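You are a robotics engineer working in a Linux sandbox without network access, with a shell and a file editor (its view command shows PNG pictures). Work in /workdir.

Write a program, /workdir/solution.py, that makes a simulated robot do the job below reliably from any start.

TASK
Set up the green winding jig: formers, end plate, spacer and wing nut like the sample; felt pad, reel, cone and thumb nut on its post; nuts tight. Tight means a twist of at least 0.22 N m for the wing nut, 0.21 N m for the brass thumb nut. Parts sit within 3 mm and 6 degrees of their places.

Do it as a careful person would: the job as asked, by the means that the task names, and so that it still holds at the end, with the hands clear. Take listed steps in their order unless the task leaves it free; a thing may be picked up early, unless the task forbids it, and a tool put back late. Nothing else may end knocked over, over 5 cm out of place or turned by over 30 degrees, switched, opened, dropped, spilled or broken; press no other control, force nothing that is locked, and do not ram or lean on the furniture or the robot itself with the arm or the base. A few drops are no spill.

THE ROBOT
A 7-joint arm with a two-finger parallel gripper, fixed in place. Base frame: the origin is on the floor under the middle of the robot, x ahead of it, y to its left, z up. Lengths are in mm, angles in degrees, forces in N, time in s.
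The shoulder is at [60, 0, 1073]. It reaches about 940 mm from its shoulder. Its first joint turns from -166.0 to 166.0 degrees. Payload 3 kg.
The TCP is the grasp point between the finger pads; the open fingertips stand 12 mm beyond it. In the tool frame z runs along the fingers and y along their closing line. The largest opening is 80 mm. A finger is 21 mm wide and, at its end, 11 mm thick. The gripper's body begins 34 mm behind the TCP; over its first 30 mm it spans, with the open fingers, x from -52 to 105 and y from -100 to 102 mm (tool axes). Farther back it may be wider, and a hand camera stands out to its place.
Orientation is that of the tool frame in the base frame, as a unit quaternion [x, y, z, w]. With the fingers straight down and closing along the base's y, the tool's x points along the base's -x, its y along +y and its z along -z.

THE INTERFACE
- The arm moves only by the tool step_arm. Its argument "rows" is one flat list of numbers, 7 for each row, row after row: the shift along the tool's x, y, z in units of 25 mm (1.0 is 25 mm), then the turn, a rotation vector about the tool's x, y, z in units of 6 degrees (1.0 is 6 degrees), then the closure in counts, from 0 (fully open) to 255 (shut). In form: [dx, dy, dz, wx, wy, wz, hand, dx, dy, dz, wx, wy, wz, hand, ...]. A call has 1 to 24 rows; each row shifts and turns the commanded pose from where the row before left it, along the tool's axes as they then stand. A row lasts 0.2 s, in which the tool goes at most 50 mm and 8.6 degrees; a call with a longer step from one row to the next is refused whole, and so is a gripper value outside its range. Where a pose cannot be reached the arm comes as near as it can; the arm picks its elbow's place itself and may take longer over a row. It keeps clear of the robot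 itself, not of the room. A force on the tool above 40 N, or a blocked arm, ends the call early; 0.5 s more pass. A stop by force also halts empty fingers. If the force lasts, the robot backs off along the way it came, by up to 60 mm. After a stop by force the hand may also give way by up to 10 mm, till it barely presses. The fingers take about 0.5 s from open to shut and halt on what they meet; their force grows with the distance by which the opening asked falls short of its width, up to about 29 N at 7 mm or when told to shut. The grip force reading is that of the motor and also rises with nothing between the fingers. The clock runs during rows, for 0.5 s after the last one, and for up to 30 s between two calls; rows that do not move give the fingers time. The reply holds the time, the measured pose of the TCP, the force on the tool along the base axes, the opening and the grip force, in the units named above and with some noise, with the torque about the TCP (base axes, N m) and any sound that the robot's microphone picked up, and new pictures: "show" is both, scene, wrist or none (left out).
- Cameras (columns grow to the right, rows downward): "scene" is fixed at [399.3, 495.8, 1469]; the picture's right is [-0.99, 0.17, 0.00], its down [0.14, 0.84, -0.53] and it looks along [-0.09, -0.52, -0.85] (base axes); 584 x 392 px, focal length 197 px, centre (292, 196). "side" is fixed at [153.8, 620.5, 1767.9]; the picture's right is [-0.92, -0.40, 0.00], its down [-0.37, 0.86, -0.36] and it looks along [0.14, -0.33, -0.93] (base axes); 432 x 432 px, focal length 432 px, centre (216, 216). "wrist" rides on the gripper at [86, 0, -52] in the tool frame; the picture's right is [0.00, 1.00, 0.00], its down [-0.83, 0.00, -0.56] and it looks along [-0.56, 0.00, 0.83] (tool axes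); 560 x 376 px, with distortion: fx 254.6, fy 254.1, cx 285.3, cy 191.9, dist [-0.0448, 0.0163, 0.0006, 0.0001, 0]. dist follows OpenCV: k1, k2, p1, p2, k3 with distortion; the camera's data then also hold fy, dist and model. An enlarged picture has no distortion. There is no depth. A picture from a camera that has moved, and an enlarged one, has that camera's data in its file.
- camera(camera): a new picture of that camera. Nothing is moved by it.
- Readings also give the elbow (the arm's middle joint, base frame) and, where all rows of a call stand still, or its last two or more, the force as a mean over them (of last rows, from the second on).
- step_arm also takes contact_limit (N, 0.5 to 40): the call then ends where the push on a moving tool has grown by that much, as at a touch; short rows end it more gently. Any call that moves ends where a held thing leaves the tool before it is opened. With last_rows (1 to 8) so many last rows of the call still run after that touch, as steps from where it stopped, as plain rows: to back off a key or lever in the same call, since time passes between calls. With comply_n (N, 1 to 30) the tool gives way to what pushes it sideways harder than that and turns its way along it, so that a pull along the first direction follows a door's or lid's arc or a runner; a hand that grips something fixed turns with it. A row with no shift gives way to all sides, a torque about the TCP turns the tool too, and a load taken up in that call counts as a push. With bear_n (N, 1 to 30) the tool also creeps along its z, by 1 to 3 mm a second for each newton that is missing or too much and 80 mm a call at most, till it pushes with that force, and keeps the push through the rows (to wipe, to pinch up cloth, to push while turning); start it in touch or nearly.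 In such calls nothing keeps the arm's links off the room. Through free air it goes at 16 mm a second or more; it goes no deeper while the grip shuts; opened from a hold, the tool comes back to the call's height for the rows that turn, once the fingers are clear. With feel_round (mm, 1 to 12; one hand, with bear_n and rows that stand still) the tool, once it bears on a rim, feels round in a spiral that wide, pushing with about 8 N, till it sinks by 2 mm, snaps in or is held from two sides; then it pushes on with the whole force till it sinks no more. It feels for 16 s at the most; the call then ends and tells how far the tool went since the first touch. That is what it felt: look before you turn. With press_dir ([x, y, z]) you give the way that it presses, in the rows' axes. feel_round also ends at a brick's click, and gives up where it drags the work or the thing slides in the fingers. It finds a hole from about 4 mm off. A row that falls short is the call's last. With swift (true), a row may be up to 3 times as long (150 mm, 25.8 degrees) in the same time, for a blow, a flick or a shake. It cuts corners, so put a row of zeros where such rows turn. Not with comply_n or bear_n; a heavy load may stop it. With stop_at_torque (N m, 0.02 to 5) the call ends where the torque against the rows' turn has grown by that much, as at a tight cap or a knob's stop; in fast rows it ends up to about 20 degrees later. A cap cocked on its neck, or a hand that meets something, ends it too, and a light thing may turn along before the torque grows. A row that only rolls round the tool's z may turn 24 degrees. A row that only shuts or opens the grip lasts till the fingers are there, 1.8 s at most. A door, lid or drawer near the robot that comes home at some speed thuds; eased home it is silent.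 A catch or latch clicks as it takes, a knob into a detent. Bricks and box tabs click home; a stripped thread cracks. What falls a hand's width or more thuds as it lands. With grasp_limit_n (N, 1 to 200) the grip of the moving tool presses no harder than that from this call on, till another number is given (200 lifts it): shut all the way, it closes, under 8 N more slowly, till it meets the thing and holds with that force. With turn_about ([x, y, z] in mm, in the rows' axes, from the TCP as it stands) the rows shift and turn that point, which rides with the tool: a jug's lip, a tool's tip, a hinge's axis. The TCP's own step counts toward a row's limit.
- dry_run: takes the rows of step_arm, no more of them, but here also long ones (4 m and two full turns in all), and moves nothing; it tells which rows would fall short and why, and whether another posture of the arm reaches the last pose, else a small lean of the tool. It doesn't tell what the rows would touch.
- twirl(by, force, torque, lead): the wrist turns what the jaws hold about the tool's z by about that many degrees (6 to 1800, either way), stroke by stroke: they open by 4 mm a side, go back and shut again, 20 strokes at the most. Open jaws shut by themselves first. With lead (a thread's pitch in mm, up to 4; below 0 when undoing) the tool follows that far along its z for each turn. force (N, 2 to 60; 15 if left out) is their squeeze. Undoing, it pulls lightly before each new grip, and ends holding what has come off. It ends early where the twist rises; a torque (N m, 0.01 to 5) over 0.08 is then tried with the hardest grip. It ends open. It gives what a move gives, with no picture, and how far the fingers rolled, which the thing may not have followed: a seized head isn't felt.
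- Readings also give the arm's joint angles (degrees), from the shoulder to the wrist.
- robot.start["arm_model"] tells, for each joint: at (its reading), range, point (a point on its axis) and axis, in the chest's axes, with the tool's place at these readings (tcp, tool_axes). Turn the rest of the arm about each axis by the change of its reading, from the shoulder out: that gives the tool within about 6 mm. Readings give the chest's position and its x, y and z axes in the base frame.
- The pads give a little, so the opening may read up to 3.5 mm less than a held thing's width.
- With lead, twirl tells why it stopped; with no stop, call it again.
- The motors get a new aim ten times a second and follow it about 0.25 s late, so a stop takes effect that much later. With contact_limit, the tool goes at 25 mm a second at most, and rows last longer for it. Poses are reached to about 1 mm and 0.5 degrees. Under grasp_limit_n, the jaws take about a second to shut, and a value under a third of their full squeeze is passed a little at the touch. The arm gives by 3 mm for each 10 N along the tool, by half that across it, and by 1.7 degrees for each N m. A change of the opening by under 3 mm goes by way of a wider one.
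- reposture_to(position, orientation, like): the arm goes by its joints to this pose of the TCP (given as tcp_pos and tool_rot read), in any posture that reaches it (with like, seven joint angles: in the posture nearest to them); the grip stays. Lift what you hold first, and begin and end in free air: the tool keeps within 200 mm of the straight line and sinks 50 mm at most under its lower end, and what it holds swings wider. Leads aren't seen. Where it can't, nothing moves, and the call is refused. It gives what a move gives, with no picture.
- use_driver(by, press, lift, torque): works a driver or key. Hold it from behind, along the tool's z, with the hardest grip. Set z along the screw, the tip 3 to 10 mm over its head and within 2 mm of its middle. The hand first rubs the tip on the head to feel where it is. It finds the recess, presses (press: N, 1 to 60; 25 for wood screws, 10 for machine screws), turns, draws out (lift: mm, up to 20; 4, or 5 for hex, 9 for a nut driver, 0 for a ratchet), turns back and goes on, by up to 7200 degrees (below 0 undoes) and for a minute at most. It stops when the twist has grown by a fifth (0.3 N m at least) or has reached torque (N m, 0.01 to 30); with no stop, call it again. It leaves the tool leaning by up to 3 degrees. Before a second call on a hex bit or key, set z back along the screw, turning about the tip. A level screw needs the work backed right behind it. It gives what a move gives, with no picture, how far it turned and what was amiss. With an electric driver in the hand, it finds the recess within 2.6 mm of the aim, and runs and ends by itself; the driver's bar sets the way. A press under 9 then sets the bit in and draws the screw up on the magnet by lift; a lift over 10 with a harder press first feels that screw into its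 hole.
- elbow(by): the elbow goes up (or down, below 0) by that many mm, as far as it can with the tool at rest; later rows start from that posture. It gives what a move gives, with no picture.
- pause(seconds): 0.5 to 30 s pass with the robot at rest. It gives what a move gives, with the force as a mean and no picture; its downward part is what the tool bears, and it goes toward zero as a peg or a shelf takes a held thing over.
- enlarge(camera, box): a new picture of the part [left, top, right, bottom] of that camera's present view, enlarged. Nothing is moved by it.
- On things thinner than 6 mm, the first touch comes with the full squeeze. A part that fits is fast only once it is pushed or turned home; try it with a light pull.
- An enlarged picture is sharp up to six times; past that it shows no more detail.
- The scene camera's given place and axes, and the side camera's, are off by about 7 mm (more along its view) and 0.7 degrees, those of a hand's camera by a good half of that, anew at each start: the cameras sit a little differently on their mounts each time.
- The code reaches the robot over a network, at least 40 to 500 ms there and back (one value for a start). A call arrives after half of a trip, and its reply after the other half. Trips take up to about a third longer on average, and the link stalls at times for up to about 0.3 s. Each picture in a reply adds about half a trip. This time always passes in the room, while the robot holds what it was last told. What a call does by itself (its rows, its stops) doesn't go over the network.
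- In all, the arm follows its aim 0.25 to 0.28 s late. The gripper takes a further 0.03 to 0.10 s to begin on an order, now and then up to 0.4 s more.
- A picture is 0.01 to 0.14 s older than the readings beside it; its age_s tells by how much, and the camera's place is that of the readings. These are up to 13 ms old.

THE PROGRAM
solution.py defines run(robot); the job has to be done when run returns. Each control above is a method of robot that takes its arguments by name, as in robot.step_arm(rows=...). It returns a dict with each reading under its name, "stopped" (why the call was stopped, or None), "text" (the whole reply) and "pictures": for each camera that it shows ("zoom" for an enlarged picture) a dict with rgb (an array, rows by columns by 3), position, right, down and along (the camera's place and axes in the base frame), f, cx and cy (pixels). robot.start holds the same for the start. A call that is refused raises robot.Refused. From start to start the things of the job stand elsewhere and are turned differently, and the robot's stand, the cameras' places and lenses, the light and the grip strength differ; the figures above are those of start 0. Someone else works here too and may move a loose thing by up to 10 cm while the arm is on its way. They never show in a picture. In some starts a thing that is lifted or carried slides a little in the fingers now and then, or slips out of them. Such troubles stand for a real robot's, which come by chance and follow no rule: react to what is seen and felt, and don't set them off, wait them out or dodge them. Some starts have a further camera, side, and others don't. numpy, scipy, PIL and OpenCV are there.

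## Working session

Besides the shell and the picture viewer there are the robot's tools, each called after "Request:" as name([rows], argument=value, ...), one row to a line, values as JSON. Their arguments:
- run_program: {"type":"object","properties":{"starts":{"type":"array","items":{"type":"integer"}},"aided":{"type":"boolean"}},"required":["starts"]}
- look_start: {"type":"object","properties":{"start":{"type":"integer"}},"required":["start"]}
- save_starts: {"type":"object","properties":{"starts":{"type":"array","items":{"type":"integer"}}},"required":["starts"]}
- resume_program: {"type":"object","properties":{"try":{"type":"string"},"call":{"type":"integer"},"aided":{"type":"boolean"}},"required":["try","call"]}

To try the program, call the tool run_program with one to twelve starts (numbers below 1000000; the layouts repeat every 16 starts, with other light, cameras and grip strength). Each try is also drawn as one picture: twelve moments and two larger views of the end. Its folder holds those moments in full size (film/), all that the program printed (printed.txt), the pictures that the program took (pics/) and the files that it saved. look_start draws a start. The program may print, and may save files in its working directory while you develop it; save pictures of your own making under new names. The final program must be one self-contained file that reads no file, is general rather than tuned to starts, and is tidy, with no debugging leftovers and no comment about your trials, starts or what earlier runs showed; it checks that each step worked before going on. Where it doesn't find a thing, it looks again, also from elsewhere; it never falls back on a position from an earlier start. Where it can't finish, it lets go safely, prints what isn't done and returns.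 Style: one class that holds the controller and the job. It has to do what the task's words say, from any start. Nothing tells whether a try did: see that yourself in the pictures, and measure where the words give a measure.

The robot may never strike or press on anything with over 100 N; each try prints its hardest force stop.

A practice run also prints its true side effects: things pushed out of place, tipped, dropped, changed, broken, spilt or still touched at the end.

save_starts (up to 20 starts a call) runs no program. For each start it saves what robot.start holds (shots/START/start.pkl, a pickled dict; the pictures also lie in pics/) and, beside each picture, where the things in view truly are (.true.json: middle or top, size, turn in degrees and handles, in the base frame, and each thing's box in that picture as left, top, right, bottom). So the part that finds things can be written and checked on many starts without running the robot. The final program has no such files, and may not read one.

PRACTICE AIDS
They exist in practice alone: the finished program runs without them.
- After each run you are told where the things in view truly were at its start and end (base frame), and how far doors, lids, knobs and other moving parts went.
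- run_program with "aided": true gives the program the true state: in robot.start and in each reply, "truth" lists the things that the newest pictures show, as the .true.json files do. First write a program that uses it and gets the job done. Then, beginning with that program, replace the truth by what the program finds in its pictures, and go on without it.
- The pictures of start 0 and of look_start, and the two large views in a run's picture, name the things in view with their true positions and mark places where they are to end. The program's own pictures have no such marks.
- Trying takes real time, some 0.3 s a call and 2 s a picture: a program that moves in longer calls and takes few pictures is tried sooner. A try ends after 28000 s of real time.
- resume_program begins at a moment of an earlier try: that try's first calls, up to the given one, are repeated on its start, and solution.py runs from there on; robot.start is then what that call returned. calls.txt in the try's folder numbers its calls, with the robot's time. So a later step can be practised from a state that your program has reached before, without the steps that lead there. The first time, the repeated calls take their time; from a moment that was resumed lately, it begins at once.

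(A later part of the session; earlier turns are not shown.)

```bash
cd /workdir && ls && cat build.sh && wc -l src/*.py && cat src/a_geometry.py
```

```text
__pycache__
arm.py
build.sh
col.py
ctx.py
cv.py
devlib.py
ed.py
ex_bench.py
ex_cases.py
fd.py
final.py
fitlib.py
fl.py
hb.py
jigfit.py
jigfit2.py
job.py
lg.sh
mapv.py
mh.py
mont.py
nf.py
off.py
partfit.py
pg.py
pics
runs
rv.py
sh.sh
shots
sm.py
solution.py
src
src_v1
src_v2
st.py
start0
tmp
tw.py
vv.py
xdraw.py
xflip.py
xgrip.py
xres.py
#!/bin/sh
cd /workdir
cat src/[a-e]_*.py > final.py
if [ "$1" = final ]; then cp final.py solution.py; else cat final.py src/z_dev.py $1 > solution.py; fi
python3 -m py_compile solution.py && wc -l final.py
  314 src/a_geometry.py
  313 src/b_pictures.py
  183 src/c_arm.py
  291 src/d_find.py
  347 src/e_handle.py
   84 src/z_dev.py
 1532 total
"""Set up the green winding jig.

The hand camera finds the jig and the parts by fitting solid models to the edges in its pictures.
Lengths are in mm, angles in degrees, forces in N and twists in N m; poses are 4 x 4 matrices.
"""
from functools import lru_cache
from itertools import product, takewhile
from types import SimpleNamespace as Record

import cv2
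import numpy as np
from numpy.linalg import inv, norm
from scipy import fft, interpolate, ndimage, optimize
from scipy.sparse.csgraph import dijkstra
from scipy.spatial.transform import Rotation

X, Y, Z = np.eye(3)


# ---------------------------------------------------------------- poses

def pose(position=(0, 0, 0), rotation=(0, 0, 0)):
    """The pose with this position and rotation vector."""
    matrix = np.eye(4)
    matrix[:3, :3] = cv2.Rodrigues(np.radians(np.asarray(rotation, float)))[0]
    matrix[:3, 3] = position
    return matrix


def spin(rotation):
    return pose(rotation=rotation)


def place_of(frame):
    return frame[:3, 3]


def rotation_of(frame):
    return np.degrees(Rotation.from_matrix(frame[:3, :3]).as_rotvec())


def bearing_of(vector):
    return np.degrees(np.arctan2(vector[1], vector[0]))


def yaw_of(frame):
    return bearing_of(frame[:3, 0])


def tilt_of(frame):
    return np.degrees(np.arccos(np.clip(frame[2, 2], -1, 1)))


def lean_of(tool):
    """How far a tool that points down is turned about its closing line; above 0 its camera is raised."""
    return np.degrees(np.arctan2(tool[2, 0], -tool[2, 2]))


def raised(frame, height):
    return pose(height * Z) @ frame


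def backed(tool, distance):
    """The tool's pose drawn back, as straight up as the plane of its jaws allows."""
    return pose(distance * unit(Z - tool[2, 1] * tool[:3, 1])) @ tool


def moved(frame, points):
    return np.asarray(points, float) @ frame[:3, :3].T + frame[:3, 3]


def unit(vectors):
    return vectors / (norm(vectors, axis=-1, keepdims=True) + 1e-12)


def wrapped(degrees, period=360):
    return (degrees + period / 2) % period - period / 2


def is_near(frame, other, distance, angle):
    change = inv(frame) @ other
    return norm(place_of(change)) < distance and norm(rotation_of(change)) < angle


def pointing_down(position, yaw, lean=0):
    """The tool's pose with the fingers down and the camera toward yaw."""
    return pose(position, yaw * Z) @ spin(180 * X) @ spin(lean * Y)


# ---------------------------------------------------------------- models

def oval(radius, z, half_length=None):
    """A level circle, or an oval with straight sides along x."""
    t = (np.arange(32) + .5) * np.pi / 16
    stretch = 0 if half_length is None else half_length - radius
    x, y = radius / np.cos(np.pi / 32) * np.array([np.cos(t), np.sin(t)])
    return np.column_stack([x + stretch * np.sign(x), y, 0 * t + z])


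def oblong(x0, x1, y0, y1, z):
    return np.array([[x0, y0, z], [x1, y0, z], [x1, y1, z], [x0, y1, z]], float)


def disc(radius, z0, z1, half_length=None, x=0, y=0):
    return tuple(oval(radius, z, half_length) + (x, y, 0) for z in (z0, z1))


def block(x0, x1, y0, y1, z0, z1):
    return oblong(x0, x1, y0, y1, z0), oblong(x0, x1, y0, y1, z1)


def model(solids, mouths=(), spacing=2.):
    """Edge samples and face planes of convex solids, each given by two rings of corners.

    A mouth is the rim of a hole, with the normal of the face that it lies in.
    """
    edges, planes = [], []
    for low, high in solids:
        middle = (low.mean(0) + high.mean(0)) / 2
        cap = unit(np.cross(low[1] - low[0], low[2] - low[1]))
        cap *= np.sign(cap @ (high[0] - low[0]))
        sides = unit(np.cross(np.roll(low, -1, 0) - low, high - low))
        sides *= np.sign(((low - middle) * sides).sum(1))[:, None]
        normals = np.vstack([sides, -cap, cap])
        planes.append((normals, (normals * np.vstack([low, low[0], high[0]])).sum(1)))
        for i in range(len(low)):
            edges += [(low[i - 1], low[i], sides[i - 1], -cap), (high[i - 1], high[i], sides[i - 1], cap),
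                      (low[i], high[i], sides[i - 1], sides[i])]
    edges += [(rim[i - 1], rim[i], normal, normal) for rim, normal in mouths for i in range(len(rim))]
    samples = []
    for start, end, left, right in edges:
        count = int(np.ceil(norm(end - start) / spacing))
        sharp = left is right or left @ right < .85
        samples += [[*start + (end - start) * (i + .5) / count, *(end - start) / count, *left, *right, sharp]
                    for i in range(count)]
    samples = np.array(samples)
    corners = np.vstack([np.vstack(solid) for solid in solids] + [rim for rim, _ in mouths])
    middle = (corners.min(0) + corners.max(0)) / 2
    return Record(points=samples[:, :3], steps=samples[:, 3:6], left=samples[:, 6:9], right=samples[:, 9:12],
                  sharp=samples[:, 12] > 0, solids=solids, planes=planes, corners=corners, middle=middle,
                  radius=norm(corners - middle, axis=1).max())


def hidden(shape, points, eye, slack=.25):
    """Which points the shape hides from the eye (all in the shape's frame)."""
    behind = np.zeros(len(points), bool)
    for normals, offsets in shape.planes:
        depth = offsets - slack - points @ normals.T
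        rate = (eye - points) @ normals.T
        crossing = depth / np.where(np.abs(rate) < 1e-9, 1e-9, rate)
        enters = np.where(rate <= -1e-9, crossing, 0).max(1)
        leaves = np.where(rate > -1e-9, crossing, 1).min(1)
        behind |= np.maximum(enters, 0) < np.minimum(leaves, 1)
    return behind


def outline(shape, frame, eye, screens=()):
    """The edge samples of a shape that show from the eye; screens are (shape, pose) in front of it."""
    own_eye = moved(inv(frame), eye)
    sight = own_eye - shape.points
    left, right = (sight * shape.left).sum(1) > 0, (sight * shape.right).sum(1) > 0
    shown = np.flatnonzero(np.where(shape.sharp, left | right, left != right))
    shown = shown[~hidden(shape, shape.points[shown], own_eye)]
    for screen, screen_frame in screens:
        into = inv(screen_frame)
        shown = shown[~hidden(screen, moved(into @ frame, shape.points[shown]), moved(into, eye))]
    return shape.points[shown], shape.steps[shown]


def skin(solids, spacing):
    """Points all over the faces of six-sided solids."""
    points = []
    for low, high in solids:
        edges = low[1] - low[0], low[3] - low[0], high[0] - low[0]
        shares = np.array(list(product(*[np.linspace(0, 1, int(norm(edge) / spacing) + 2) for edge in edges])))
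        u, v, w = shares[(shares % 1 == 0).any(1)].T[..., None]
        a, b, c, d = low[:, None] + w * (high - low)[:, None]
        points.append((1 - v) * (a + u * (b - a)) + v * (d + u * (c - d)))
    return np.vstack(points)


def ball(radius, spacing, centre=(0, 0, 0)):
    """Points spread evenly over a sphere."""
    heights = np.linspace(-1, 1, int(4 * np.pi * (radius / spacing) ** 2))
    ring = np.sqrt(1 - heights ** 2) * np.exp(2.4j * np.arange(len(heights)))
    return radius * np.column_stack([ring.real, ring.imag, heights]) + centre


def fingers(opening):
    """The solids of the fingers, in the tool frame."""
    def section(side, inner, outer, z):
        return oblong(-10.5, 10.5, side * (opening / 2 + inner), side * (opening / 2 + outer), z)
    links = [((0, 12, -4), (0, 11, 12)), ((6, 26, -22), (5, 14, -4)), ((6, 27, -34), (6, 26, -22))]
    return [(section(side, *back), section(side, *front)) for side in (-1, 1) for back, front in links]


@lru_cache
def finger_skin(opening):
    return skin(fingers(opening), 3.5)


def make_part(name, solids, hole, colour, width, grip, **more):
    """A part stands on z = 0; the pads take it across its width at the height grip.

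    face is the height of the top round its hole, period the turn after which it looks the same (0 if round),
    sink how far it dips into the part below, tip_height the lowest that the fingertips may reach beside it,
    flat half the length of its straight sides, turns and slides the ways to take it,
    and stroke and twist, for a nut, how far and how hard to turn it.
    """
    traits = dict(face=solids[-1][1][0, 2], period=0, reversible=False, sink=0, tip_height=1.5, flat=0,
                  turns=range(0, 360, 15), slides=(0, -6, 6), stroke=0, twist=0)
    part = Record(name=name, colour=colour, width=width, grip=grip, frame=None, last_place=None, mounted=False,
                  tried=[], **{**traits, **more})
    part.shape = model(solids, [(hole + part.face * Z, Z), (hole, -Z)], spacing=2.5 if width > 30 else 1.5)
    return part


def make_stacks():
    """The parts for the spindle, as on the sample, and those for the post, each from the bottom up.

    leeway is how far above its seat a part may be left on its pin, for the next part to press it down.
    """
    slot = oblong(-8.35, 8.35, -4.35, 4.35, 0)
    oblong_grips = dict(period=180, flat=17, slides=(0, -14, 14),
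                        turns=[side + skew for side in (0, 180) for skew in range(-24, 25, 12)])
    wing = np.array([[5.3, 0, 8.5], [13.5, 0, 17.5], [17.6, 0, 16.3], [18.4, 0, 11], [11.5, 0, 3.5], [8, 0, 2.5]])
    wings = [(wing * [side, 1, 1] - 1.7 * Y, wing * [side, 1, 1] + 1.7 * Y) for side in (-1, 1)]
    sizes = {'largest': (38, 58), 'large': (34, 53), 'small': (30, 48), 'smallest': (26, 43)}
    spindle = [
        *[make_part(f'{size} former', [disc(radius, 0, 2, length), disc(radius - 10, 2, 15, length - 10)], slot,
                    'wood', 2 * radius - 20, 9.5, tip_height=4, **oblong_grips)
          for size, (radius, length) in sizes.items()],
        make_part('end plate', [disc(23, 0, 10, 40)], slot, 'brown', 46, 5, reversible=True, **oblong_grips),
        make_part('spacer', [disc(10.7, 0, 16)], oval(5.2, 0), 'grey', 22, 8, reversible=True, tip_height=3),
        make_part('wing nut', [*wings, disc(7.9, 0, 8.5)], oval(4.7, 0), 'grey', 16, 6, period=180,
                  turns=range(0, 360, 90), stroke=180, twist=.22)]
    post = [
        make_part('felt pad', [disc(22.15, 1, 7)], oval(5, 0), 'red', 44, 4, face=8, reversible=True),
        make_part('reel', [disc(27, 0, 2.5), disc(23.7, 2.5, 41.5), disc(27, 41.5, 44)], oval(6.9, 0), 'grey', 54, 38,
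                  reversible=True),
        make_part('cone', [(oval(5.25, 0), oval(6.75, 6)), disc(14, 6, 16)], oval(4.9, 0), 'black', 28, 11,
                  sink=6, tip_height=7),
        make_part('thumb nut', [disc(8.5, 0, 4), disc(14, 4, 14)], oval(5.1, 0), 'brass', 30, 10,
                  tip_height=5.5, stroke=132, twist=.21)]
    for pin, stack in ((SPINDLE, spindle), (POST, post)):
        height = pin.seat
        for part in stack:
            part.pin, part.seat = pin, height - part.sink
            height = part.seat + part.face
            out_of_reach = pin.tip - PALM - part.seat - max(part.grip, part.tip_height + FINGERTIP)
            part.leeway = 3 if part.stroke else 5.5 + max(out_of_reach, 0)
    return spindle, post


def attitudes(part, tilts):
    """The ways that the part may lie with these tilts, as poses that put its middle on the origin."""
    return [spin(azimuth * Z) @ spin(tilt * Y) @ spin(turn * Z) @ pose(-part.shape.middle)
            for tilt in tilts
            for azimuth in np.linspace(0, 360, max(1, round(20 * np.sin(np.radians(tilt)))), endpoint=False)
            for turn in range(0, part.period or 1, 30 if tilt % 180 else 10)]


def overturned(part, frame):
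    return frame @ pose(part.shape.middle, 180 * X) @ pose(-part.shape.middle)


def squared(part, frame):
    """The pose made level if it nearly is, with the choices that the part's symmetry leaves made one way."""
    attitude = frame @ spin(180 * X) if part.reversible and frame[2, 2] < 0 else frame
    axis, tilt = attitude[:3, 2], tilt_of(attitude)
    if np.radians(tilt) * part.shape.radius < 2.3:
        attitude = spin(yaw_of(frame) * Z)
    elif not part.period:
        attitude = spin(bearing_of(axis) * Z) @ spin(tilt * Y)
    return pose(moved(frame, part.shape.middle), rotation_of(attitude)) @ pose(-part.shape.middle)


BASE_HEIGHT = 12
SPINDLE = Record(x=49.5, seat=52, tip=150)
POST = Record(x=-70.5, seat=20, tip=94.5)
JIG = model([block(-106.6, 106.6, -54.4, 54.4, 0, 12), block(-15, 25, -15, 15, 12, 36),
             disc(28, 12, 44.5, x=SPINDLE.x), disc(35.7, 44.5, SPINDLE.seat, x=SPINDLE.x),
             block(SPINDLE.x - 3.75, SPINDLE.x + 3.75, -7.8, 7.8, SPINDLE.seat, 120.3),
             disc(3.8, 120.3, SPINDLE.tip, x=SPINDLE.x),
             disc(23.8, 12, POST.seat, x=POST.x), disc(3.9, POST.seat, POST.tip, x=POST.x),
             *[disc(5.2, 12, 14, x=x, y=y) for x in (-97.4, 97.4) for y in (-44.9, 44.9)]], spacing=4)
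THREAD_PITCH, NUT_ENTRY = 1.25, 4.5
USUAL_BENCH = 760
COLOURS = {  # the ranges of brightness, red over green and blue over green, where the bench has 1
    'wood': ((.35, 2), (1.1, 1.45), (.52, .82)), 'brown': ((.15, 1), (1.28, 2.1), (.66, 1.02)),
    'red': ((.15, 1), (2, 6), (.6, 1.3)), 'brass': ((.12, 2), (.95, 1.45), (.1, .66)),
    'black': ((0, .52), (.84, 1.16), (.84, 1.16)), 'grey': ((.2, 3), (.88, 1.14), (.86, 1.14))}

SHOULDER = np.array([60., 0, 1073])
CAMERA = pose((86, 0, -52), -34.2 * Y) @ spin(90 * Z)
FINGERTIP, PALM = 12, 34
BODY_SKIN = np.vstack([
    skin([(oblong(-31, 31, -101, 101, -75), oblong(-27, 27, -101, 101, -PALM)), block(-52, -30, -30, 30, -100, -44),
          block(30, 92, -18, 18, -100, -46), block(92, 106, -18, 18, -100, -54)], 6),
    skin([block(-52, 52, -52, 52, -250, -100)], 12), *[ball(54, 7, (0, y, -86)) for y in (-53, 0, 53)]])
WRIST_SKIN = ball(63, 10)
LEAN_LIMITS = (-33, 40)
TRAVEL_HEIGHT, HOVER = 245, 46
MARGINS = np.array([0, 1.5, 3, 6, 12, 24])


def body_of(tool):
    """Points all over the hand's body and the wrist, which bulges to one side of the forearm."""
    forearm = unit((place_of(tool) - SHOULDER) * (1, 1, 0)) - 1.1 * Z
    side = unit(np.cross(tool[:3, 2], forearm))
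    wrist = moved(tool, -207 * Z) - 88 * np.cross(side, tool[:3, 2]) + WRIST_SKIN
    return np.vstack([moved(tool, BODY_SKIN), wrist, wrist - 88 * side])
```

```bash
cd /workdir && cat src/d_find.py
```

```text
    # ------------------------------------------------------------ finding things

    def rough_jig_poses(self):
        """Places where the jig may be: from the first pictures, then from a look round with the hand camera."""
        home = self.tool
        for picture in self.robot.start['pictures'].values():
            yield spot_jig(make_view(picture))
        for bearing in (45, 85, 0, -45, -85):
            if self.swing(pose(SHOULDER, bearing * Z) @ pose(-SHOULDER) @ home):
                yield recognise_jig(self.picture())

    def find_jig(self):
        """Find the jig, and measure the camera's mount on it; give the pictures of the bench, or None."""
        for rough in self.rough_jig_poses():
            above = [] if rough is None else self.view_from_above([place_of(rough)], 380)
            self.jig = recognise_jig(above[0]) if above else None
            if self.jig is None:
                continue
            stations = [(-90, -15), (-5, 0), (-5, 45), (-180, 0), (100, -10), (100, 45)]
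            around = self.view_round(moved(self.jig, 50 * Z), 115, stations, len(stations))
            views = above + self.survey()
            solved = solve_mount(self.jig, around + views)
            if solved:
                self.jig, self.mount = solved
                self.bench = self.jig[2, 3]
                self.grid = make_grid(self.jig @ pose((-160, -110, 0)), (800, 420), 1.5)
                self.white = bench_colour(views, self.grid)
                self.clutter = np.zeros(self.grid.size[::-1], np.float32)
                return [self.corrected(view) for view in views]
        return None

    def map_bench(self, views):
        """Find the missing parts in pictures of the whole bench, and the heights of the other things on it."""
        self.search([part for part in self.parts if part.frame is None], views, self.grid)
        coarse = make_grid(self.jig @ pose((-160, -110, 0)), (400, 210), 3)
        self.clutter, self.worktop = (cv2.resize(layer, self.grid.size, interpolation=cv2.INTER_NEAREST)
                                      for layer in carve(views, coarse, self.things()))

    def things(self, without=None, near=None):
        """The shape and pose of the jig and of each part whose place is known."""
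        things = [(JIG, self.jig)] + [(part.shape, part.frame) for part in self.parts
                                      if part is not without and part.frame is not None]
        return [(shape, frame) for shape, frame in things
                if near is None or norm((place_of(frame) - near)[:2]) < shape.radius + 110]

    def is_vacant(self, place):
        """Whether a place is within reach, and no known part has its middle there."""
        return norm((place - SHOULDER)[:2]) < 920 and all(
            norm((place_of(frame) - place)[:2]) > 12 for shape, frame in self.things() if shape is not JIG)

    def is_possible(self, part, frame):
        """Whether the part could lie so without reaching into the bench or the known things."""
        points = moved(frame, part.shape.points)
        inside = np.zeros(len(points), bool)
        for shape, other in self.things(part, near=place_of(frame)):
            own = moved(inv(other), points)
            inside |= hidden(shape, own, own, slack=1.5)
        return inside.mean() < .15 and points[:, 2].min() > self.bench - 3

    def search(self, parts, views, grid):
        """Find the parts in the views, with a closer look at those that don't plainly lie flat on the bench."""
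        plans, leads = {}, []
        for part in parts:
            height = min((9, 15, 44), key=lambda level: abs(level - part.face))
            if height not in plans:
                plans[height] = mosaic(views, grid, height)
            places = [guess for guess in likely_places(part, plans[height]) if self.is_vacant(place_of(guess))][:6]
            for guess in places:
                nearest = sorted(views, key=lambda view: norm((place_of(view.frame) - place_of(guess))[:2]))[:3]
                found = fit(part.shape, guess, nearest, LEVEL, screens=self.things(near=place_of(guess)))
                if (found.support > .72 and self.is_possible(part, found.frame)
                        and has_colour(part, found.frame, nearest)):
                    part.frame = squared(part, found.frame)
                    break
            else:
                leads += [(rank, part, place_of(guess)) for rank, guess in enumerate(places)]
        for _, part, place in sorted(leads, key=lambda lead: lead[0]):
            if part.frame is None and self.is_vacant(place):
                self.examine(part, place)

    def examine(self, part, place, reach=16):
        """Look closely from three sides for the part, lying in any way near the place or a little above it."""
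        middle, radius = place + part.shape.middle, part.shape.radius
        stations = [(-90, 45), (-90, -8), (0, 40), (-135, -15), (135, -15), (0, 25), (-170, 0), (90, 20), (-45, 10)]
        stations = np.add(stations, (40 * (self.surveys % 3 - 1), 0))
        views = self.view_round(middle + 12 * Z, radius + reach + 16, stations, 3)
        if len(views) < 2:
            return False
        screens, cell, fits = self.things(part, near=place), max(radius / 25, .9), []
        for tilts in ([0], range(18, 91, 18)) if part.reversible else ([0], [180], range(18, 180, 18)):
            guesses = sweep(part.shape, views, [pose(middle) @ attitude for attitude in attitudes(part, tilts)],
                            reach, np.arange(-2, 60, 2 * cell), cell, keep=3 + 2 * len(tilts))
            fits += [fit(part.shape, guess, views, FREE, np.geomspace(max(radius / 7, 2.5), .8, 6), screens)
                     for guess in guesses]
            best = max(fits, key=lambda found: (self.is_possible(part, found.frame), found.evidence))
            if best.support > .8 and best.evidence > 2 * radius:
                break
        flat = pose((*moved(best.frame, part.shape.middle)[:2], self.bench), yaw_of(best.frame) * Z)
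        flat = fit(part.shape, flat, views, LEVEL, screens=screens)
        best = flat if flat.evidence > .8 * best.evidence else best
        supports = sorted(fit(part.shape, best.frame, [view], FIXED, (.8,), screens).support for view in views)
        if (supports[-2] > .55 and best.evidence > 2 * radius and self.is_possible(part, best.frame)
                and has_colour(part, best.frame, views)):
            part.frame = squared(part, best.frame)
            lowest = moved(part.frame, part.shape.corners)[:, 2].min() - self.bench
            part.frame = raised(part.frame, -lowest * (lowest < 2))
        return part.frame is not None

    def look_again(self, part, guesses, reach):
        """Fit the part near one of the guessed poses to a close picture from where the hand is; with that picture."""
        middles = np.array([moved(guess, part.shape.middle) for guess in guesses])
        views = [self.picture(middles.mean(0), part.shape.radius + 12 + np.ptp(middles[:, 2]) / 3)]
        screens = self.things(part, near=middles[0])
        guesses = sweep(part.shape, views, guesses, reach, cell=.8, screens=screens, keep=2)
        return best_fit(part.shape, guesses, views, LEVEL if part.period else SLIDING, screens), views[0]

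    def look_at_pin(self, part):
        """Draw the open hand up from the part on its pin, and measure how high the part is from the slanting view."""
        seat = place_of(self.seat_of(part))
        self.follow([raised(self.aim, HOVER)], pace=15)
        yaws = range(0, 180, 10) if part.stroke and part.period else [90]
        guesses = [raised(self.seat_of(part, yaw), height) for yaw in yaws for height in range(0, 15, 2)]
        seen, view = self.look_again(part, guesses, reach=3)
        eye = place_of(view.frame)
        ray = moved(seen.frame, part.shape.middle) - eye
        part.frame = pose(ray * ((seat - eye)[:2] @ ray[:2] / (ray[:2] @ ray[:2]) - 1)) @ seen.frame
        if seen.support < .55 or self.height_on_pin(part) is None:
            self.lose(part, seat)

    def height_on_pin(self, part):
        """How far above its seat the part is; None if it isn't on its pin."""
        *aside, height = moved(inv(self.seat_of(part)), moved(part.frame, part.grip * Z)) - part.grip * Z
        return height if norm(aside) < 4 and tilt_of(part.frame) < 20 and height > -6 else None

    def lose(self, part, place):
        part.frame, part.last_place = None, place

    def examine_stacks(self, part, stacks):
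        """Look for the part on top of the stacks, hanging higher on their pins, and on the jig's base round them."""
        for stack in stacks:
            pin = stack[0].pin
            top = next((other.seat for other in stack if not other.mounted), pin.tip)
            for height, reach in ((top - 16, 34), (BASE_HEIGHT, 60), (top + 40, 34)):
                if part.frame is None and height < pin.tip:
                    self.examine(part, moved(self.jig, (pin.x, 0, height)), reach)

    def find(self, part):
        """Look for a part round where it was last, then all over the bench and on the stacks."""
        if part.last_place is not None:
            spot = np.append(part.last_place[:2], self.bench)
            self.examine_stacks(part, [stack for stack in self.stacks
                                       if norm((place_of(self.seat_of(stack[0])) - spot)[:2]) < 70])
            spots = [spot + moved(spin(turn * Z), 90 * X) for turn in range(0, 360, 90)]
            views = part.frame is None and self.view_from_above(spots)
            if views:
                self.search([part], views, make_grid(pose(spot), (240, 240), 1.5))
        for _ in range(2):
            if part.frame is None:
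                self.map_bench(self.survey())
                self.examine_stacks(part, self.stacks)
        return part.frame is not None

    # ------------------------------------------------------------ room for the hand

    def seat_of(self, part, yaw=90):
        """The part's pose when it is mounted."""
        return self.jig @ pose((part.pin.x, 0, part.seat), yaw * Z)

    def relief(self, things):
        """Heights over the bench in two layers: of these things, and of the clutter, which may be overrated."""
        heights = np.zeros_like(self.clutter)
        for shape, frame in things:
            for solid in shape.solids:
                corners = moved(frame, np.vstack(solid))
                top = cover(np.zeros_like(heights), cells(self.grid, corners), corners[:, 2].max() - self.bench)
                heights = np.maximum(heights, top)
        return np.dstack([heights, self.clutter])

    def hills(self, heights):
        """For each cell, layer and margin, the height that keeps that margin from the relief."""
        heights = np.where(heights > 0, heights + np.float32(self.bench), np.float32(0))
        sizes = 2 * np.round(MARGINS / self.grid.cell).astype(int) + 1
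        return np.stack([cv2.dilate(heights, cv2.getStructuringElement(cv2.MORPH_ELLIPSE, (size, size)))
                         for size in sizes], axis=-1) + MARGINS.astype(np.float32)

    def shortfall(self, hills, points):
        """For each layer and margin, how far the points would have to rise to keep that margin."""
        columns, rows = np.clip(np.round(cells(self.grid, points)).astype(int), 0, np.subtract(self.grid.size, 1)).T
        return (hills[rows, columns] - points[:, 2:, None]).max(0)

    def crowding(self, hills, tool, opening):
        """A cost for how near the fingers and the hand's body come to things: 0 if far, over 35 if into them."""
        cost = 0
        for points, wish in ((moved(tool, finger_skin(round(opening))), 1), (body_of(tool), 2)):
            for shortfall in self.shortfall(hills, points):
                nearness = 12 / (MARGINS / wish + 1)
                cost += nearness[shortfall < 0].min() - nearness[-1] if shortfall[0] < 0 else 35 + shortfall[0] / 5
        return cost

    def hover_over(self, hills, tool, opening):
        """The pose above the tool's from which the camera looks well down, and the way has to be felt."""
        points = np.vstack([moved(tool, finger_skin(round(opening))), body_of(tool)])
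        return backed(tool, max(HOVER, HOVER - 1.5 * lean_of(tool), *self.shortfall(hills, points)[:, -2]))

    def grasps(self, part):
        """The ways to take the part where it lies, each with a cost for its drawbacks."""
        level = tilt_of(part.frame) < 1
        floor = part.frame[2, 3] + part.tip_height if level else self.bench + 1.5
        for turn in part.turns:
            skew = wrapped(turn, 90) if part.period else 0
            aligned = part.frame @ pointing_down((0, 0, 0), turn)
            roll = abs(aligned[2, 1])
            if roll > .6:
                continue
            for lean, slide in product((0, 10, -10, 20, -20, 30, *LEAN_LIMITS, 46, 52), part.slides):
                pitch = wrapped(lean - lean_of(aligned))
                tool = part.frame @ pointing_down(part.grip * Z, turn, pitch) @ pose((slide, 0, -4 * (not level)))
                tips = moved(tool, oblong(-10.5, 10.5, -part.width / 2 - 15, part.width / 2 + 15, FINGERTIP))
                tool = raised(tool, max(0, floor - tips[:, 2].min()))
                inside = moved(inv(tool) @ part.frame, part.shape.points)
                inside = inside[(np.abs(inside[:, 0]) < 11) & (inside[:, 2] < FINGERTIP)]
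                if len(inside) < 10:
                    continue
                hold = inv(tool) @ part.frame @ spin(skew * Z)
                tilt_left = abs(pitch - np.clip(pitch, *LEAN_LIMITS))
                cost = (abs(slide) / 8 + abs(skew) / 8 + abs(lean) / 40 + abs(pitch) / 40 + 10 * roll
                        + np.interp(tilt_left, (0, 95, 115), (0, 12, 27)) + 4 * (not self.is_mountable(part, hold)))
                x, _, z = moved(hold, np.outer(np.linspace(2 * part.grip - part.face, part.face, 5), Z)).T
                cost += 2.5 * max(0, 4.5 - np.minimum(10.5 + part.flat - np.abs(x), FINGERTIP - z).max())
                span = 2 * np.abs(inside[:, 1]).max()
                for gap, extra in ((7, 0), (3.5, 1.5)):
                    yield Record(tool=tool, hold=hold, span=span, opening=min(span + 2 * gap, 80), cost=cost + extra)

    def choose(self, part, hills, options):
        """The option within reach that is best in its own cost, its room and not having failed before; or None."""
        best = None
        for option in sorted(options, key=lambda option: option.cost):
            if best and option.cost >= best.cost:
                break
            option.cost += self.crowding(hills, option.tool, option.opening)
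            option.cost += 20 * sum(is_near(option.tool, failed, 20, 20) for failed in part.tried)
            if (not best or option.cost < best.cost) and self.reaches(option.tool):
                best = option
        return best

    @staticmethod
    def is_mountable(part, hold):
        """Whether a part with this pose in the tool frame can go onto its pin as it is held."""
        tool = inv(hold)
        aslant, aside = 180 - tilt_of(tool), norm(place_of(tool)[:2])
        deep = tool[2, 3] - FINGERTIP < part.tip_height - 2.5
        if part.stroke:
            crosswise = part.period and abs(wrapped(yaw_of(tool), 180)) > 25
            return aslant < 6 and aside < 5 and not (deep or crosswise)
        return aslant < 9 and not deep

    def with_mounted(self, parts, without):
        """The things as they stand now, and these parts as they will sit once mounted."""
        return self.things(without) + [(part.shape, self.seat_of(part)) for part in parts]

    def route(self, start, end, radius):
        """The corners of a way from start to end that keeps a load of this radius over bare bench where it can."""
        size = int(2 * radius / self.grid.cell)
        risk = np.minimum(self.relief(self.things()).max(2), 100) + np.float32(60) * (self.worktop == 0)
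        risk = cv2.dilate(risk, cv2.getStructuringElement(cv2.MORPH_ELLIPSE, (size, size)))
        risk = 1 + cv2.GaussianBlur(risk, (0, 0), 15 / self.grid.cell) / 4
        stops = moved(self.jig, list(product(range(-560, 200, 40), range(-260, 0, 40), [0])))
        stops = np.vstack([start, end, stops[np.abs(norm((stops - SHOULDER)[:, :2], axis=1) - 570) < 220]])
        legs = (stops - stops[:, None]) * (1, 1, 0)
        ways = stops[:, None, None] + np.linspace(0, 1, 40)[:, None] * legs[:, :, None]
        costs = norm(legs, axis=2) * sample(risk, cells(self.grid, ways)).mean(2) + 40
        corners, before = [1], dijkstra(costs, indices=0, return_predecessors=True)[1]
        while corners[-1]:
            corners.append(before[corners[-1]])
        return stops[corners[::-1]]

    def free_spots(self, part):
        """Places on the bench where the part can be put down and taken again, the best first."""
        heights = self.relief(self.with_mounted(self.parts, part)).max(2) + (self.worktop == 0)
        room, headroom = (self.grid.cell * cv2.distanceTransform((heights <= limit).astype(np.uint8), cv2.DIST_L2, 3)
                          for limit in (0, 40))
        rows, columns = np.indices(heights.shape)
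        own = moved(inv(self.jig) @ self.grid.matrix, np.dstack([columns, rows, 0 * rows]))[::4, ::4]
        spots, room, headroom = moved(self.jig, own), room[::4, ::4], headroom[::4, ::4]
        score = (np.minimum(room - part.shape.radius, 45) + np.minimum(headroom, 140) / 2
                 - np.maximum(np.abs(norm((spots - SHOULDER)[..., :2], axis=2) - 560) - 140, 0) / 2
                 - norm((spots - place_of(self.tool))[..., :2], axis=2) / 20)
        score[(room < part.shape.radius + 10) | (own[..., 1] > 30) | (own[..., 0] < -550)] = -np.inf
        peaks = np.argwhere((score == ndimage.maximum_filter(score, 9)) & np.isfinite(score))
        return spots[tuple(peaks[np.argsort(-score[tuple(peaks.T)])[:8]].T)]
```

```bash
cd /workdir && cat src/b_pictures.py
```

```text
# ---------------------------------------------------------------- pictures

def make_view(picture):
    """A picture free of distortion, with its camera's matrix and pose."""
    lens = np.array([[picture['f'], 0, picture['cx'] - .5],
                     [0, picture.get('fy') or picture['f'], picture['cy'] - .5], [0, 0, 1]])
    rgb = np.ascontiguousarray(picture['rgb'])
    if picture.get('dist') is not None:
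        maps = cv2.initUndistortRectifyMap(lens, np.array(picture['dist'], float), None, lens, rgb.shape[1::-1],
                                           cv2.CV_32FC1)
        rgb = cv2.remap(rgb, *maps, cv2.INTER_CUBIC, borderMode=cv2.BORDER_REPLICATE)
    axes = Rotation.from_matrix(np.column_stack([picture['right'], picture['down'], picture['along']]))
    frame = pose(picture['position'], np.degrees(axes.as_rotvec()))
    rgb = rgb.astype(np.float32)
    return Record(rgb=rgb, tone=cv2.GaussianBlur(16 * np.sqrt(rgb + 8), (0, 0), .7), lens=lens, frame=frame,
                  clear=np.ones(rgb.shape[:2], np.float32))


def pixels(lens, camera, points):
    rays = moved(inv(camera), points) @ lens.T
    return rays[..., :2] / np.maximum(rays[..., 2:], 1)


def sample(image, spots):
    spots = np.asarray(spots, np.float32)
    return cv2.remap(image, spots.reshape(len(spots), -1, 2), None, cv2.INTER_LINEAR).reshape(
        spots.shape[:-1] + image.shape[2:])


def make_grid(frame, size, cell):
    """A level grid of (columns, rows) cells centred on the frame; matrix takes a cell to the base frame."""
    corner = pose((-(size[0] // 2) * cell, -(size[1] // 2) * cell, 0))
    return Record(matrix=frame @ corner @ np.diag([cell, cell, 1, 1]), size=tuple(size), cell=cell)


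def cells(grid, points):
    return moved(inv(grid.matrix), points)[..., :2]


def rectify(view, image, grid, height=0):
    """One of the view's images laid onto the grid's plane, raised by height; 0 where it doesn't show."""
    homography = view.lens @ (inv(view.frame) @ grid.matrix @ pose(height * Z))[:3, [0, 1, 3]]
    flat = cv2.warpPerspective(image, homography, grid.size, flags=cv2.INTER_LINEAR | cv2.WARP_INVERSE_MAP)
    across, down, depth = homography[2]
    flat[across * np.arange(grid.size[0]) <= -depth - down * np.arange(grid.size[1])[:, None]] = 0
    return flat


def edge_field(view, grid, height=0):
    """Edges on the grid as complex numbers with twice the gradient's angle, and where the view shows the grid."""
    centre = moved(grid.matrix, (*np.divide(grid.size, 2), 0))
    shrink = grid.cell * view.lens[0, 0] / norm(place_of(view.frame) - centre)
    tone = cv2.GaussianBlur(view.tone, (0, 0), .5 * shrink) if shrink > 1.5 else view.tone
    flat = rectify(view, tone, grid, height)
    shown = cv2.erode(rectify(view, view.clear, grid, height), np.ones((3, 3))) > .99
    across, down = cv2.Sobel(flat, -1, 1, 0, scale=.125), cv2.Sobel(flat, -1, 0, 1, scale=.125)
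    ones = np.ones(3, np.float32)
    field = (across ** 2 - down ** 2) @ ones + 2j * ((across * down) @ ones)
    return shown * field / (np.abs(field) + 25), shown


def edge_stamp(grid, points, steps):
    """The edge field that these samples (in cells) would make."""
    stamp = np.zeros(grid.size[::-1], np.complex64)
    along = steps @ [1, 1j]
    values = -along ** 2 / (np.abs(along) + 1e-9)
    low = np.floor(points).astype(int)
    for corner in product((0, 1), repeat=2):
        share = np.prod(1 - np.abs(points - low - corner), axis=1)
        np.add.at(stamp, tuple(((low + corner) % grid.size).T[::-1]), share * values)
    return stamp


def sweep(shape, views, guesses, reach, rises=(0,), cell=1., screens=(), keep=1):
    """Slide each guessed pose by up to reach, and up by each of rises; give those that meet the most edges."""
    centre = np.mean([moved(guess, shape.middle) for guess in guesses], axis=0)
    size = fft.next_fast_len(int(2 * (1.4 * shape.radius + 1.5 * reach) / cell))
    grid = make_grid(pose(centre), (size, size), cell)
    eyes = [place_of(view.frame) for view in views]
    spectra = [fft.fft2(np.array([edge_field(view, grid, rise)[0] for rise in rises], np.complex64)) for view in views]
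    slides = np.arange(-int(reach / cell), int(reach / cell) + 1)
    found = []
    for guess in guesses:
        total = 0
        for eye, spectrum in zip(eyes, spectra):
            points, steps = outline(shape, guess, eye, screens)
            rays = moved(guess, [points, points + steps]) - eye
            starts, ends = cells(grid, eye + rays * (centre - eye)[2] / rays[..., 2:])
            stamp = edge_stamp(grid, starts, ends - starts)
            total = total + spectrum * np.conj(fft.fft2(stamp))
        scores = fft.ifft2(total).real[:, slides[:, None], slides]
        rise, row, column = np.unravel_index(scores.argmax(), scores.shape)
        found.append((scores.max(), pose((slides[column] * cell, slides[row] * cell, rises[rise])) @ guess))
    return [frame for _, frame in sorted(found, key=lambda entry: -entry[0])[:keep]]


def match_edges(shape, frame, view, span, screens):
    """For the edge samples in sight, the nearest edge in the picture within span across them."""
    points, steps = outline(shape, frame, place_of(view.frame), screens)
    spots = pixels(view.lens, view.frame, moved(frame, points))
    if len(points):
        shown = sample(view.clear, spots) > .99
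        points, steps, spots = points[shown], steps[shown], spots[shown]
    if not len(points):
        return None
    scale = view.lens[0, 0] / norm(moved(frame, shape.middle) - place_of(view.frame))
    along = pixels(view.lens, view.frame, moved(frame, points + steps)) - spots
    lengths, along = norm(along, axis=1) / scale, unit(along)
    across = along[:, ::-1] * [1, -1]
    reach, stride = max(span * scale, 2), max(scale / 8, .5)
    offsets = stride * np.arange(-int(reach / stride) - 2, int(reach / stride) + 3)
    lines = spots[:, None] + offsets[:, None] * across[:, None]
    profile = sum(sample(view.tone, lines + 3 * stride * k * along[:, None]) for k in (-1, 0, 1)) / 3
    slope = norm(profile[:, 2:] - profile[:, :-2], axis=2)
    before, here, after = slope[:, :-2], slope[:, 1:-1], slope[:, 2:]
    merit = ((here > before) & (here >= after)) * np.sqrt(here) * np.exp(-(offsets[2:-2] / reach) ** 2)
    best = np.arange(len(points)), merit.argmax(1)
    bend = np.minimum(before[best] - 2 * here[best] + after[best], -1e-6)
    offset = offsets[2:-2][best[1]] + stride * np.clip((before[best] - after[best]) / (2 * bend), -1, 1)
    strength = (merit[best] > 0) * np.clip((here[best] - 1.5) / 4, 0, 1)
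    return Record(view=view, points=points, targets=spots + offset[:, None] * across, across=across / scale,
                  misses=offset / scale, lengths=lengths, strength=strength, blur=max(.4, .9 / scale))


FIXED = (.001,) * 6
SLIDING = (30, 30, .001, .001, .001, .001)
LEVEL = (30, 30, .001, .001, .001, 30)
SLIPPING = (5, 5, 5, .001, .001, .001)
SWINGING = (5, 5, 5, .5, 20, .5)
FREE = (10, 10, 10, 30, 30, 30)


def fit(shape, frame, views, freedom, spans=(2.5, 1.5, .8, .8), screens=()):
    """Fit a pose to the edges in the views; freedom is its room to shift along the axes and to turn about them.

    support is the share of the outline that lies on edges, evidence the length of it less a part of the rest.
    """
    centre, stiffness, change = moved(frame, shape.middle), np.array(freedom, float) ** -2, np.zeros(6)

    def changed(values):
        return pose(centre + values[:3], values[3:]) @ pose(-centre) @ frame

    def misses(values):
        return np.concatenate([((pixels(m.view.lens, m.view.frame, moved(changed(values), m.points)) - m.targets)
                                * m.across).sum(1) for m in matches])

    for span in spans:
        matches = [m for m in (match_edges(shape, changed(change), view, span, screens) for view in views) if m]
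        if not matches:
            return Record(frame=frame, support=0., evidence=0.)
        trust = np.concatenate([m.lengths * m.strength / m.blur ** 2 for m in matches])
        blur = np.concatenate([np.full(len(m.points), m.blur) for m in matches])
        now, step = misses(change), np.zeros(6)
        slopes = np.column_stack([(misses(change + .01 * nudge) - now) / .01 for nudge in np.eye(6)])
        for _ in range(4):
            weights = trust / (1 + ((now + slopes @ step) / np.maximum(span / 3, blur / 2)) ** 2)
            step = -np.linalg.solve(slopes.T * weights @ slopes + np.diag(stiffness),
                                    slopes.T * weights @ now + stiffness * change)
        change = change + step
    lengths = np.concatenate([m.lengths for m in matches])
    agreement = np.concatenate([m.strength for m in matches]) * np.exp(-(misses(change) / blur) ** 2 / 2)
    return Record(frame=changed(change), support=lengths @ agreement / lengths.sum(),
                  evidence=lengths @ (agreement - .35) / len(views))


def best_fit(shape, guesses, views, freedom, screens=()):
    return max((fit(shape, guess, views, freedom, screens=screens) for guess in guesses), key=lambda f: f.evidence)


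def solve_mount(jig, views):
    """The jig's pose and the camera's offset from its given mount that best explain all views; or None."""
    marks, sightings = JIG.points[::10], []
    for view in views:
        shown = sample(view.clear, pixels(view.lens, view.frame, moved(jig, marks))) > .99
        if shown.mean() > .5:
            own = fit(JIG, sweep(JIG, [view], [jig], 26, cell=2)[0], [view], (20, 20, 20, 3, 3, 3), (5, 3, 2, 1))
            if own.support > .45:
                sightings.append((view, marks[shown], pixels(view.lens, view.frame, moved(own.frame, marks[shown]))))

    def unpack(values):
        return jig @ pose(values[:3], values[3] * Z), pose(values[4:7], values[7:])

    def misses(values):
        frame, mount = unpack(values)
        return np.concatenate([values[4:] / [4, 4, 8, .6, .6, .6], *[
            (pixels(view.lens, view.frame @ mount, moved(frame, points)) - spots).ravel() * 300 / view.lens[0, 0]
            for view, points, spots in sightings]])

    solution = optimize.least_squares(misses, np.zeros(10), loss='soft_l1')
    return unpack(solution.x) if len(sightings) > 4 and np.median(np.abs(solution.fun)) < 1 else None


def spot_jig(view):
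    """The rough pose, up to half a turn, of a green patch of the jig's size within the arm's reach; or None."""
    grid = make_grid(pose((SHOULDER[0], 0, USUAL_BENCH + BASE_HEIGHT)), (640, 640), 3)
    red, green, blue = np.moveaxis(rectify(view, view.rgb / np.median(view.rgb, (0, 1)) ** .5, grid), 2, 0)
    mask = (green > 1.2 * red + .1) & (green > 1.08 * blue + .1)
    mask = cv2.morphologyEx(cv2.morphologyEx(mask.astype(np.uint8), cv2.MORPH_OPEN, np.ones((3, 3))),
                            cv2.MORPH_CLOSE, np.ones((9, 9)))
    best, least = None, 110
    for contour in cv2.findContours(mask, cv2.RETR_EXTERNAL, cv2.CHAIN_APPROX_SIMPLE)[0]:
        centre, sides, yaw = cv2.minAreaRect(contour)
        misfit = norm(np.sort(sides) * grid.cell - (109, 213))
        position = moved(grid.matrix, (*centre, -BASE_HEIGHT))
        if misfit < least and 250 < norm((position - SHOULDER)[:2]) < 880:
            best, least = pose(position, (yaw + 90 * (sides[0] < sides[1])) * Z), misfit
    return best


def recognise_jig(view):
    """The jig's pose from one view of the hand camera; or None."""
    rough = spot_jig(view)
    if rough is None:
        return None
    guesses = [rough @ spin((half + turn) * Z) for half in (0, 180) for turn in range(-6, 7, 2)]
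    found = fit(JIG, sweep(JIG, [view], guesses, 30, cell=2)[0], [view], (30, 30, 30, 3, 3, 30), (5, 3, 2))
    return pose(place_of(found.frame), yaw_of(found.frame) * Z) if found.support > .5 else None


def bench_colour(views, grid):
    shades = np.vstack([rectify(view, view.rgb, grid)[rectify(view, view.clear, grid) > .99][::17] for view in views])
    return np.median(shades[shades.sum(1) > np.median(shades.sum(1))], axis=0)


def coloured(rgb, colour):
    """Which of these colours, given as shares of the bench's, are the named one."""
    red, green, blue = np.moveaxis(rgb + .01, -1, 0)
    tones = (red + green + blue) / 3, red / green, blue / green
    return np.all([(low < tone) & (tone < high) for tone, (low, high) in zip(tones, COLOURS[colour])], axis=0)


def has_colour(part, frame, views):
    """Whether the part, lying so, shows its colour in the views."""
    marks = moved(frame, np.vstack([oval(.35 * part.width, z) for z in (part.face - 1, part.face - 3)]))
    return max(coloured(sample(view.rgb, pixels(view.lens, view.frame, marks)), part.colour).mean()
               for view in views) > .45


def mosaic(views, grid, height):
    """The views' edges and colours, blended on the grid's plane raised by height."""
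    edges, rgb, weights = 0, 0, .02
    rows, columns = np.indices(grid.size[::-1], np.float32)
    for view in views:
        field, shown = edge_field(view, grid, height)
        column, row = map(float, cells(grid, place_of(view.frame)))
        weight = shown / (1 + (((columns - column) ** 2 + (rows - row) ** 2) * (grid.cell / 180) ** 2) ** 2)
        edges, weights = edges + weight * field, weights + weight
        rgb = rgb + weight[..., None] * rectify(view, view.rgb, grid, height)
    return Record(grid=grid, edges=edges / weights, rgb=rgb / weights[..., None])


def likely_places(part, plan):
    """Level poses where a mosaic looks most like the part: in its outline, its colour and as a patch of its size."""
    grid, spectrum = plan.grid, fft.fft2(plan.edges)
    turns, outlines = range(0, part.period or 1, 10), []
    for turn in turns:
        points, steps = outline(part.shape, spin(turn * Z), 1e4 * Z)
        top = points[:, 2] > part.face - 4
        points, steps = (moved(spin(turn * Z), samples[top])[:, :2] / grid.cell for samples in (points, steps))
        stamp = edge_stamp(grid, points, steps)
        outlines.append(fft.ifft2(spectrum * np.conj(fft.fft2(stamp))).real / norm(steps, axis=1).sum())
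    size = max(part.width, part.shape.radius) / grid.cell

    def blurred(layer, share):
        return cv2.GaussianBlur(layer.astype(np.float32), (0, 0), share * size)

    tint = coloured(plan.rgb, part.colour)
    if part.colour == 'grey':
        straight = np.hypot(blurred(plan.edges.real, .75), blurred(plan.edges.imag, .75))
        patch = blurred(np.abs(plan.edges), .3) - blurred(np.abs(plan.edges), 1) - straight
    else:
        patch = blurred(tint, .3) - blurred(tint, 1)
    score = (np.max(outlines, axis=0) + patch) * (.3 + blurred(tint, .3))
    peaks = np.argwhere((score == ndimage.maximum_filter(score, int(1.5 * size))) & (score > .1))
    return [pose(moved(grid.matrix, (column, row, 0)),
                 (yaw_of(grid.matrix) + turns[np.argmax([layer[row, column] for layer in outlines])]) * Z)
            for row, column in peaks[np.argsort(-score[tuple(peaks.T)])[:25]]]


def cover(image, spots, value):
    """Fill the convex hull of the spots."""
    return cv2.fillConvexPoly(image, cv2.convexHull(np.round(16 * spots).astype(np.int32)), value, shift=4)


def carve(views, grid, things):
    """The heights of whatever else than the known things hides the bench in the views, and where the bench is."""
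    levels = np.arange(0, 220, 6)
    seen, free = np.zeros((2, len(levels), *grid.size[::-1]), np.uint8)
    for view in views:
        unknown = np.ones(view.clear.shape, np.uint8)
        for shape, frame in things:
            for solid in shape.solids:
                cover(unknown, pixels(view.lens, view.frame, moved(frame, np.vstack(solid))), 0)
        gap = cv2.distanceTransform(unknown, cv2.DIST_L2, 3)
        rgb = cv2.GaussianBlur(view.rgb, (0, 0), 1) + .02
        brightness = rgb.mean(2)
        neutral = np.ptp(rgb, axis=2) < .11 * brightness
        plain = (gap < 3) | neutral & ((gap < 10) | (brightness > .62 * np.percentile(brightness[neutral], 75)))
        verdict = view.clear * (1 + cv2.morphologyEx(plain.astype(np.uint8), cv2.MORPH_CLOSE, np.ones((3, 3))))
        for level, height in enumerate(levels):
            layer = rectify(view, verdict, grid, height)
            seen[level] += layer > .99
            free[level] += layer > 1.99
    bare = cv2.morphologyEx((free[0] > .8 * seen[0]).astype(np.uint8), cv2.MORPH_OPEN, np.ones((7, 7)))
    left, top, width, _ = cv2.boundingRect(
        max(cv2.findContours(bare, cv2.RETR_EXTERNAL, cv2.CHAIN_APPROX_SIMPLE)[0], key=cv2.contourArea))
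    straight = -mosaic(views, grid, 0).edges.real.mean(1)
    front = len(straight) - 1 - straight[::-1][:len(straight) // 4].argmax()
    bench = cv2.rectangle(0 * bare, (left + 2, top + 2), (left + width - 3, int(front) - 2), 1, cv2.FILLED)
    filled = np.logical_and.accumulate((free < 2) & (free <= .3 * seen)).sum(0).astype(np.float32)
    return cv2.morphologyEx(bench * filled * levels[1].item(), cv2.MORPH_OPEN, np.ones((2, 2))), bench
```

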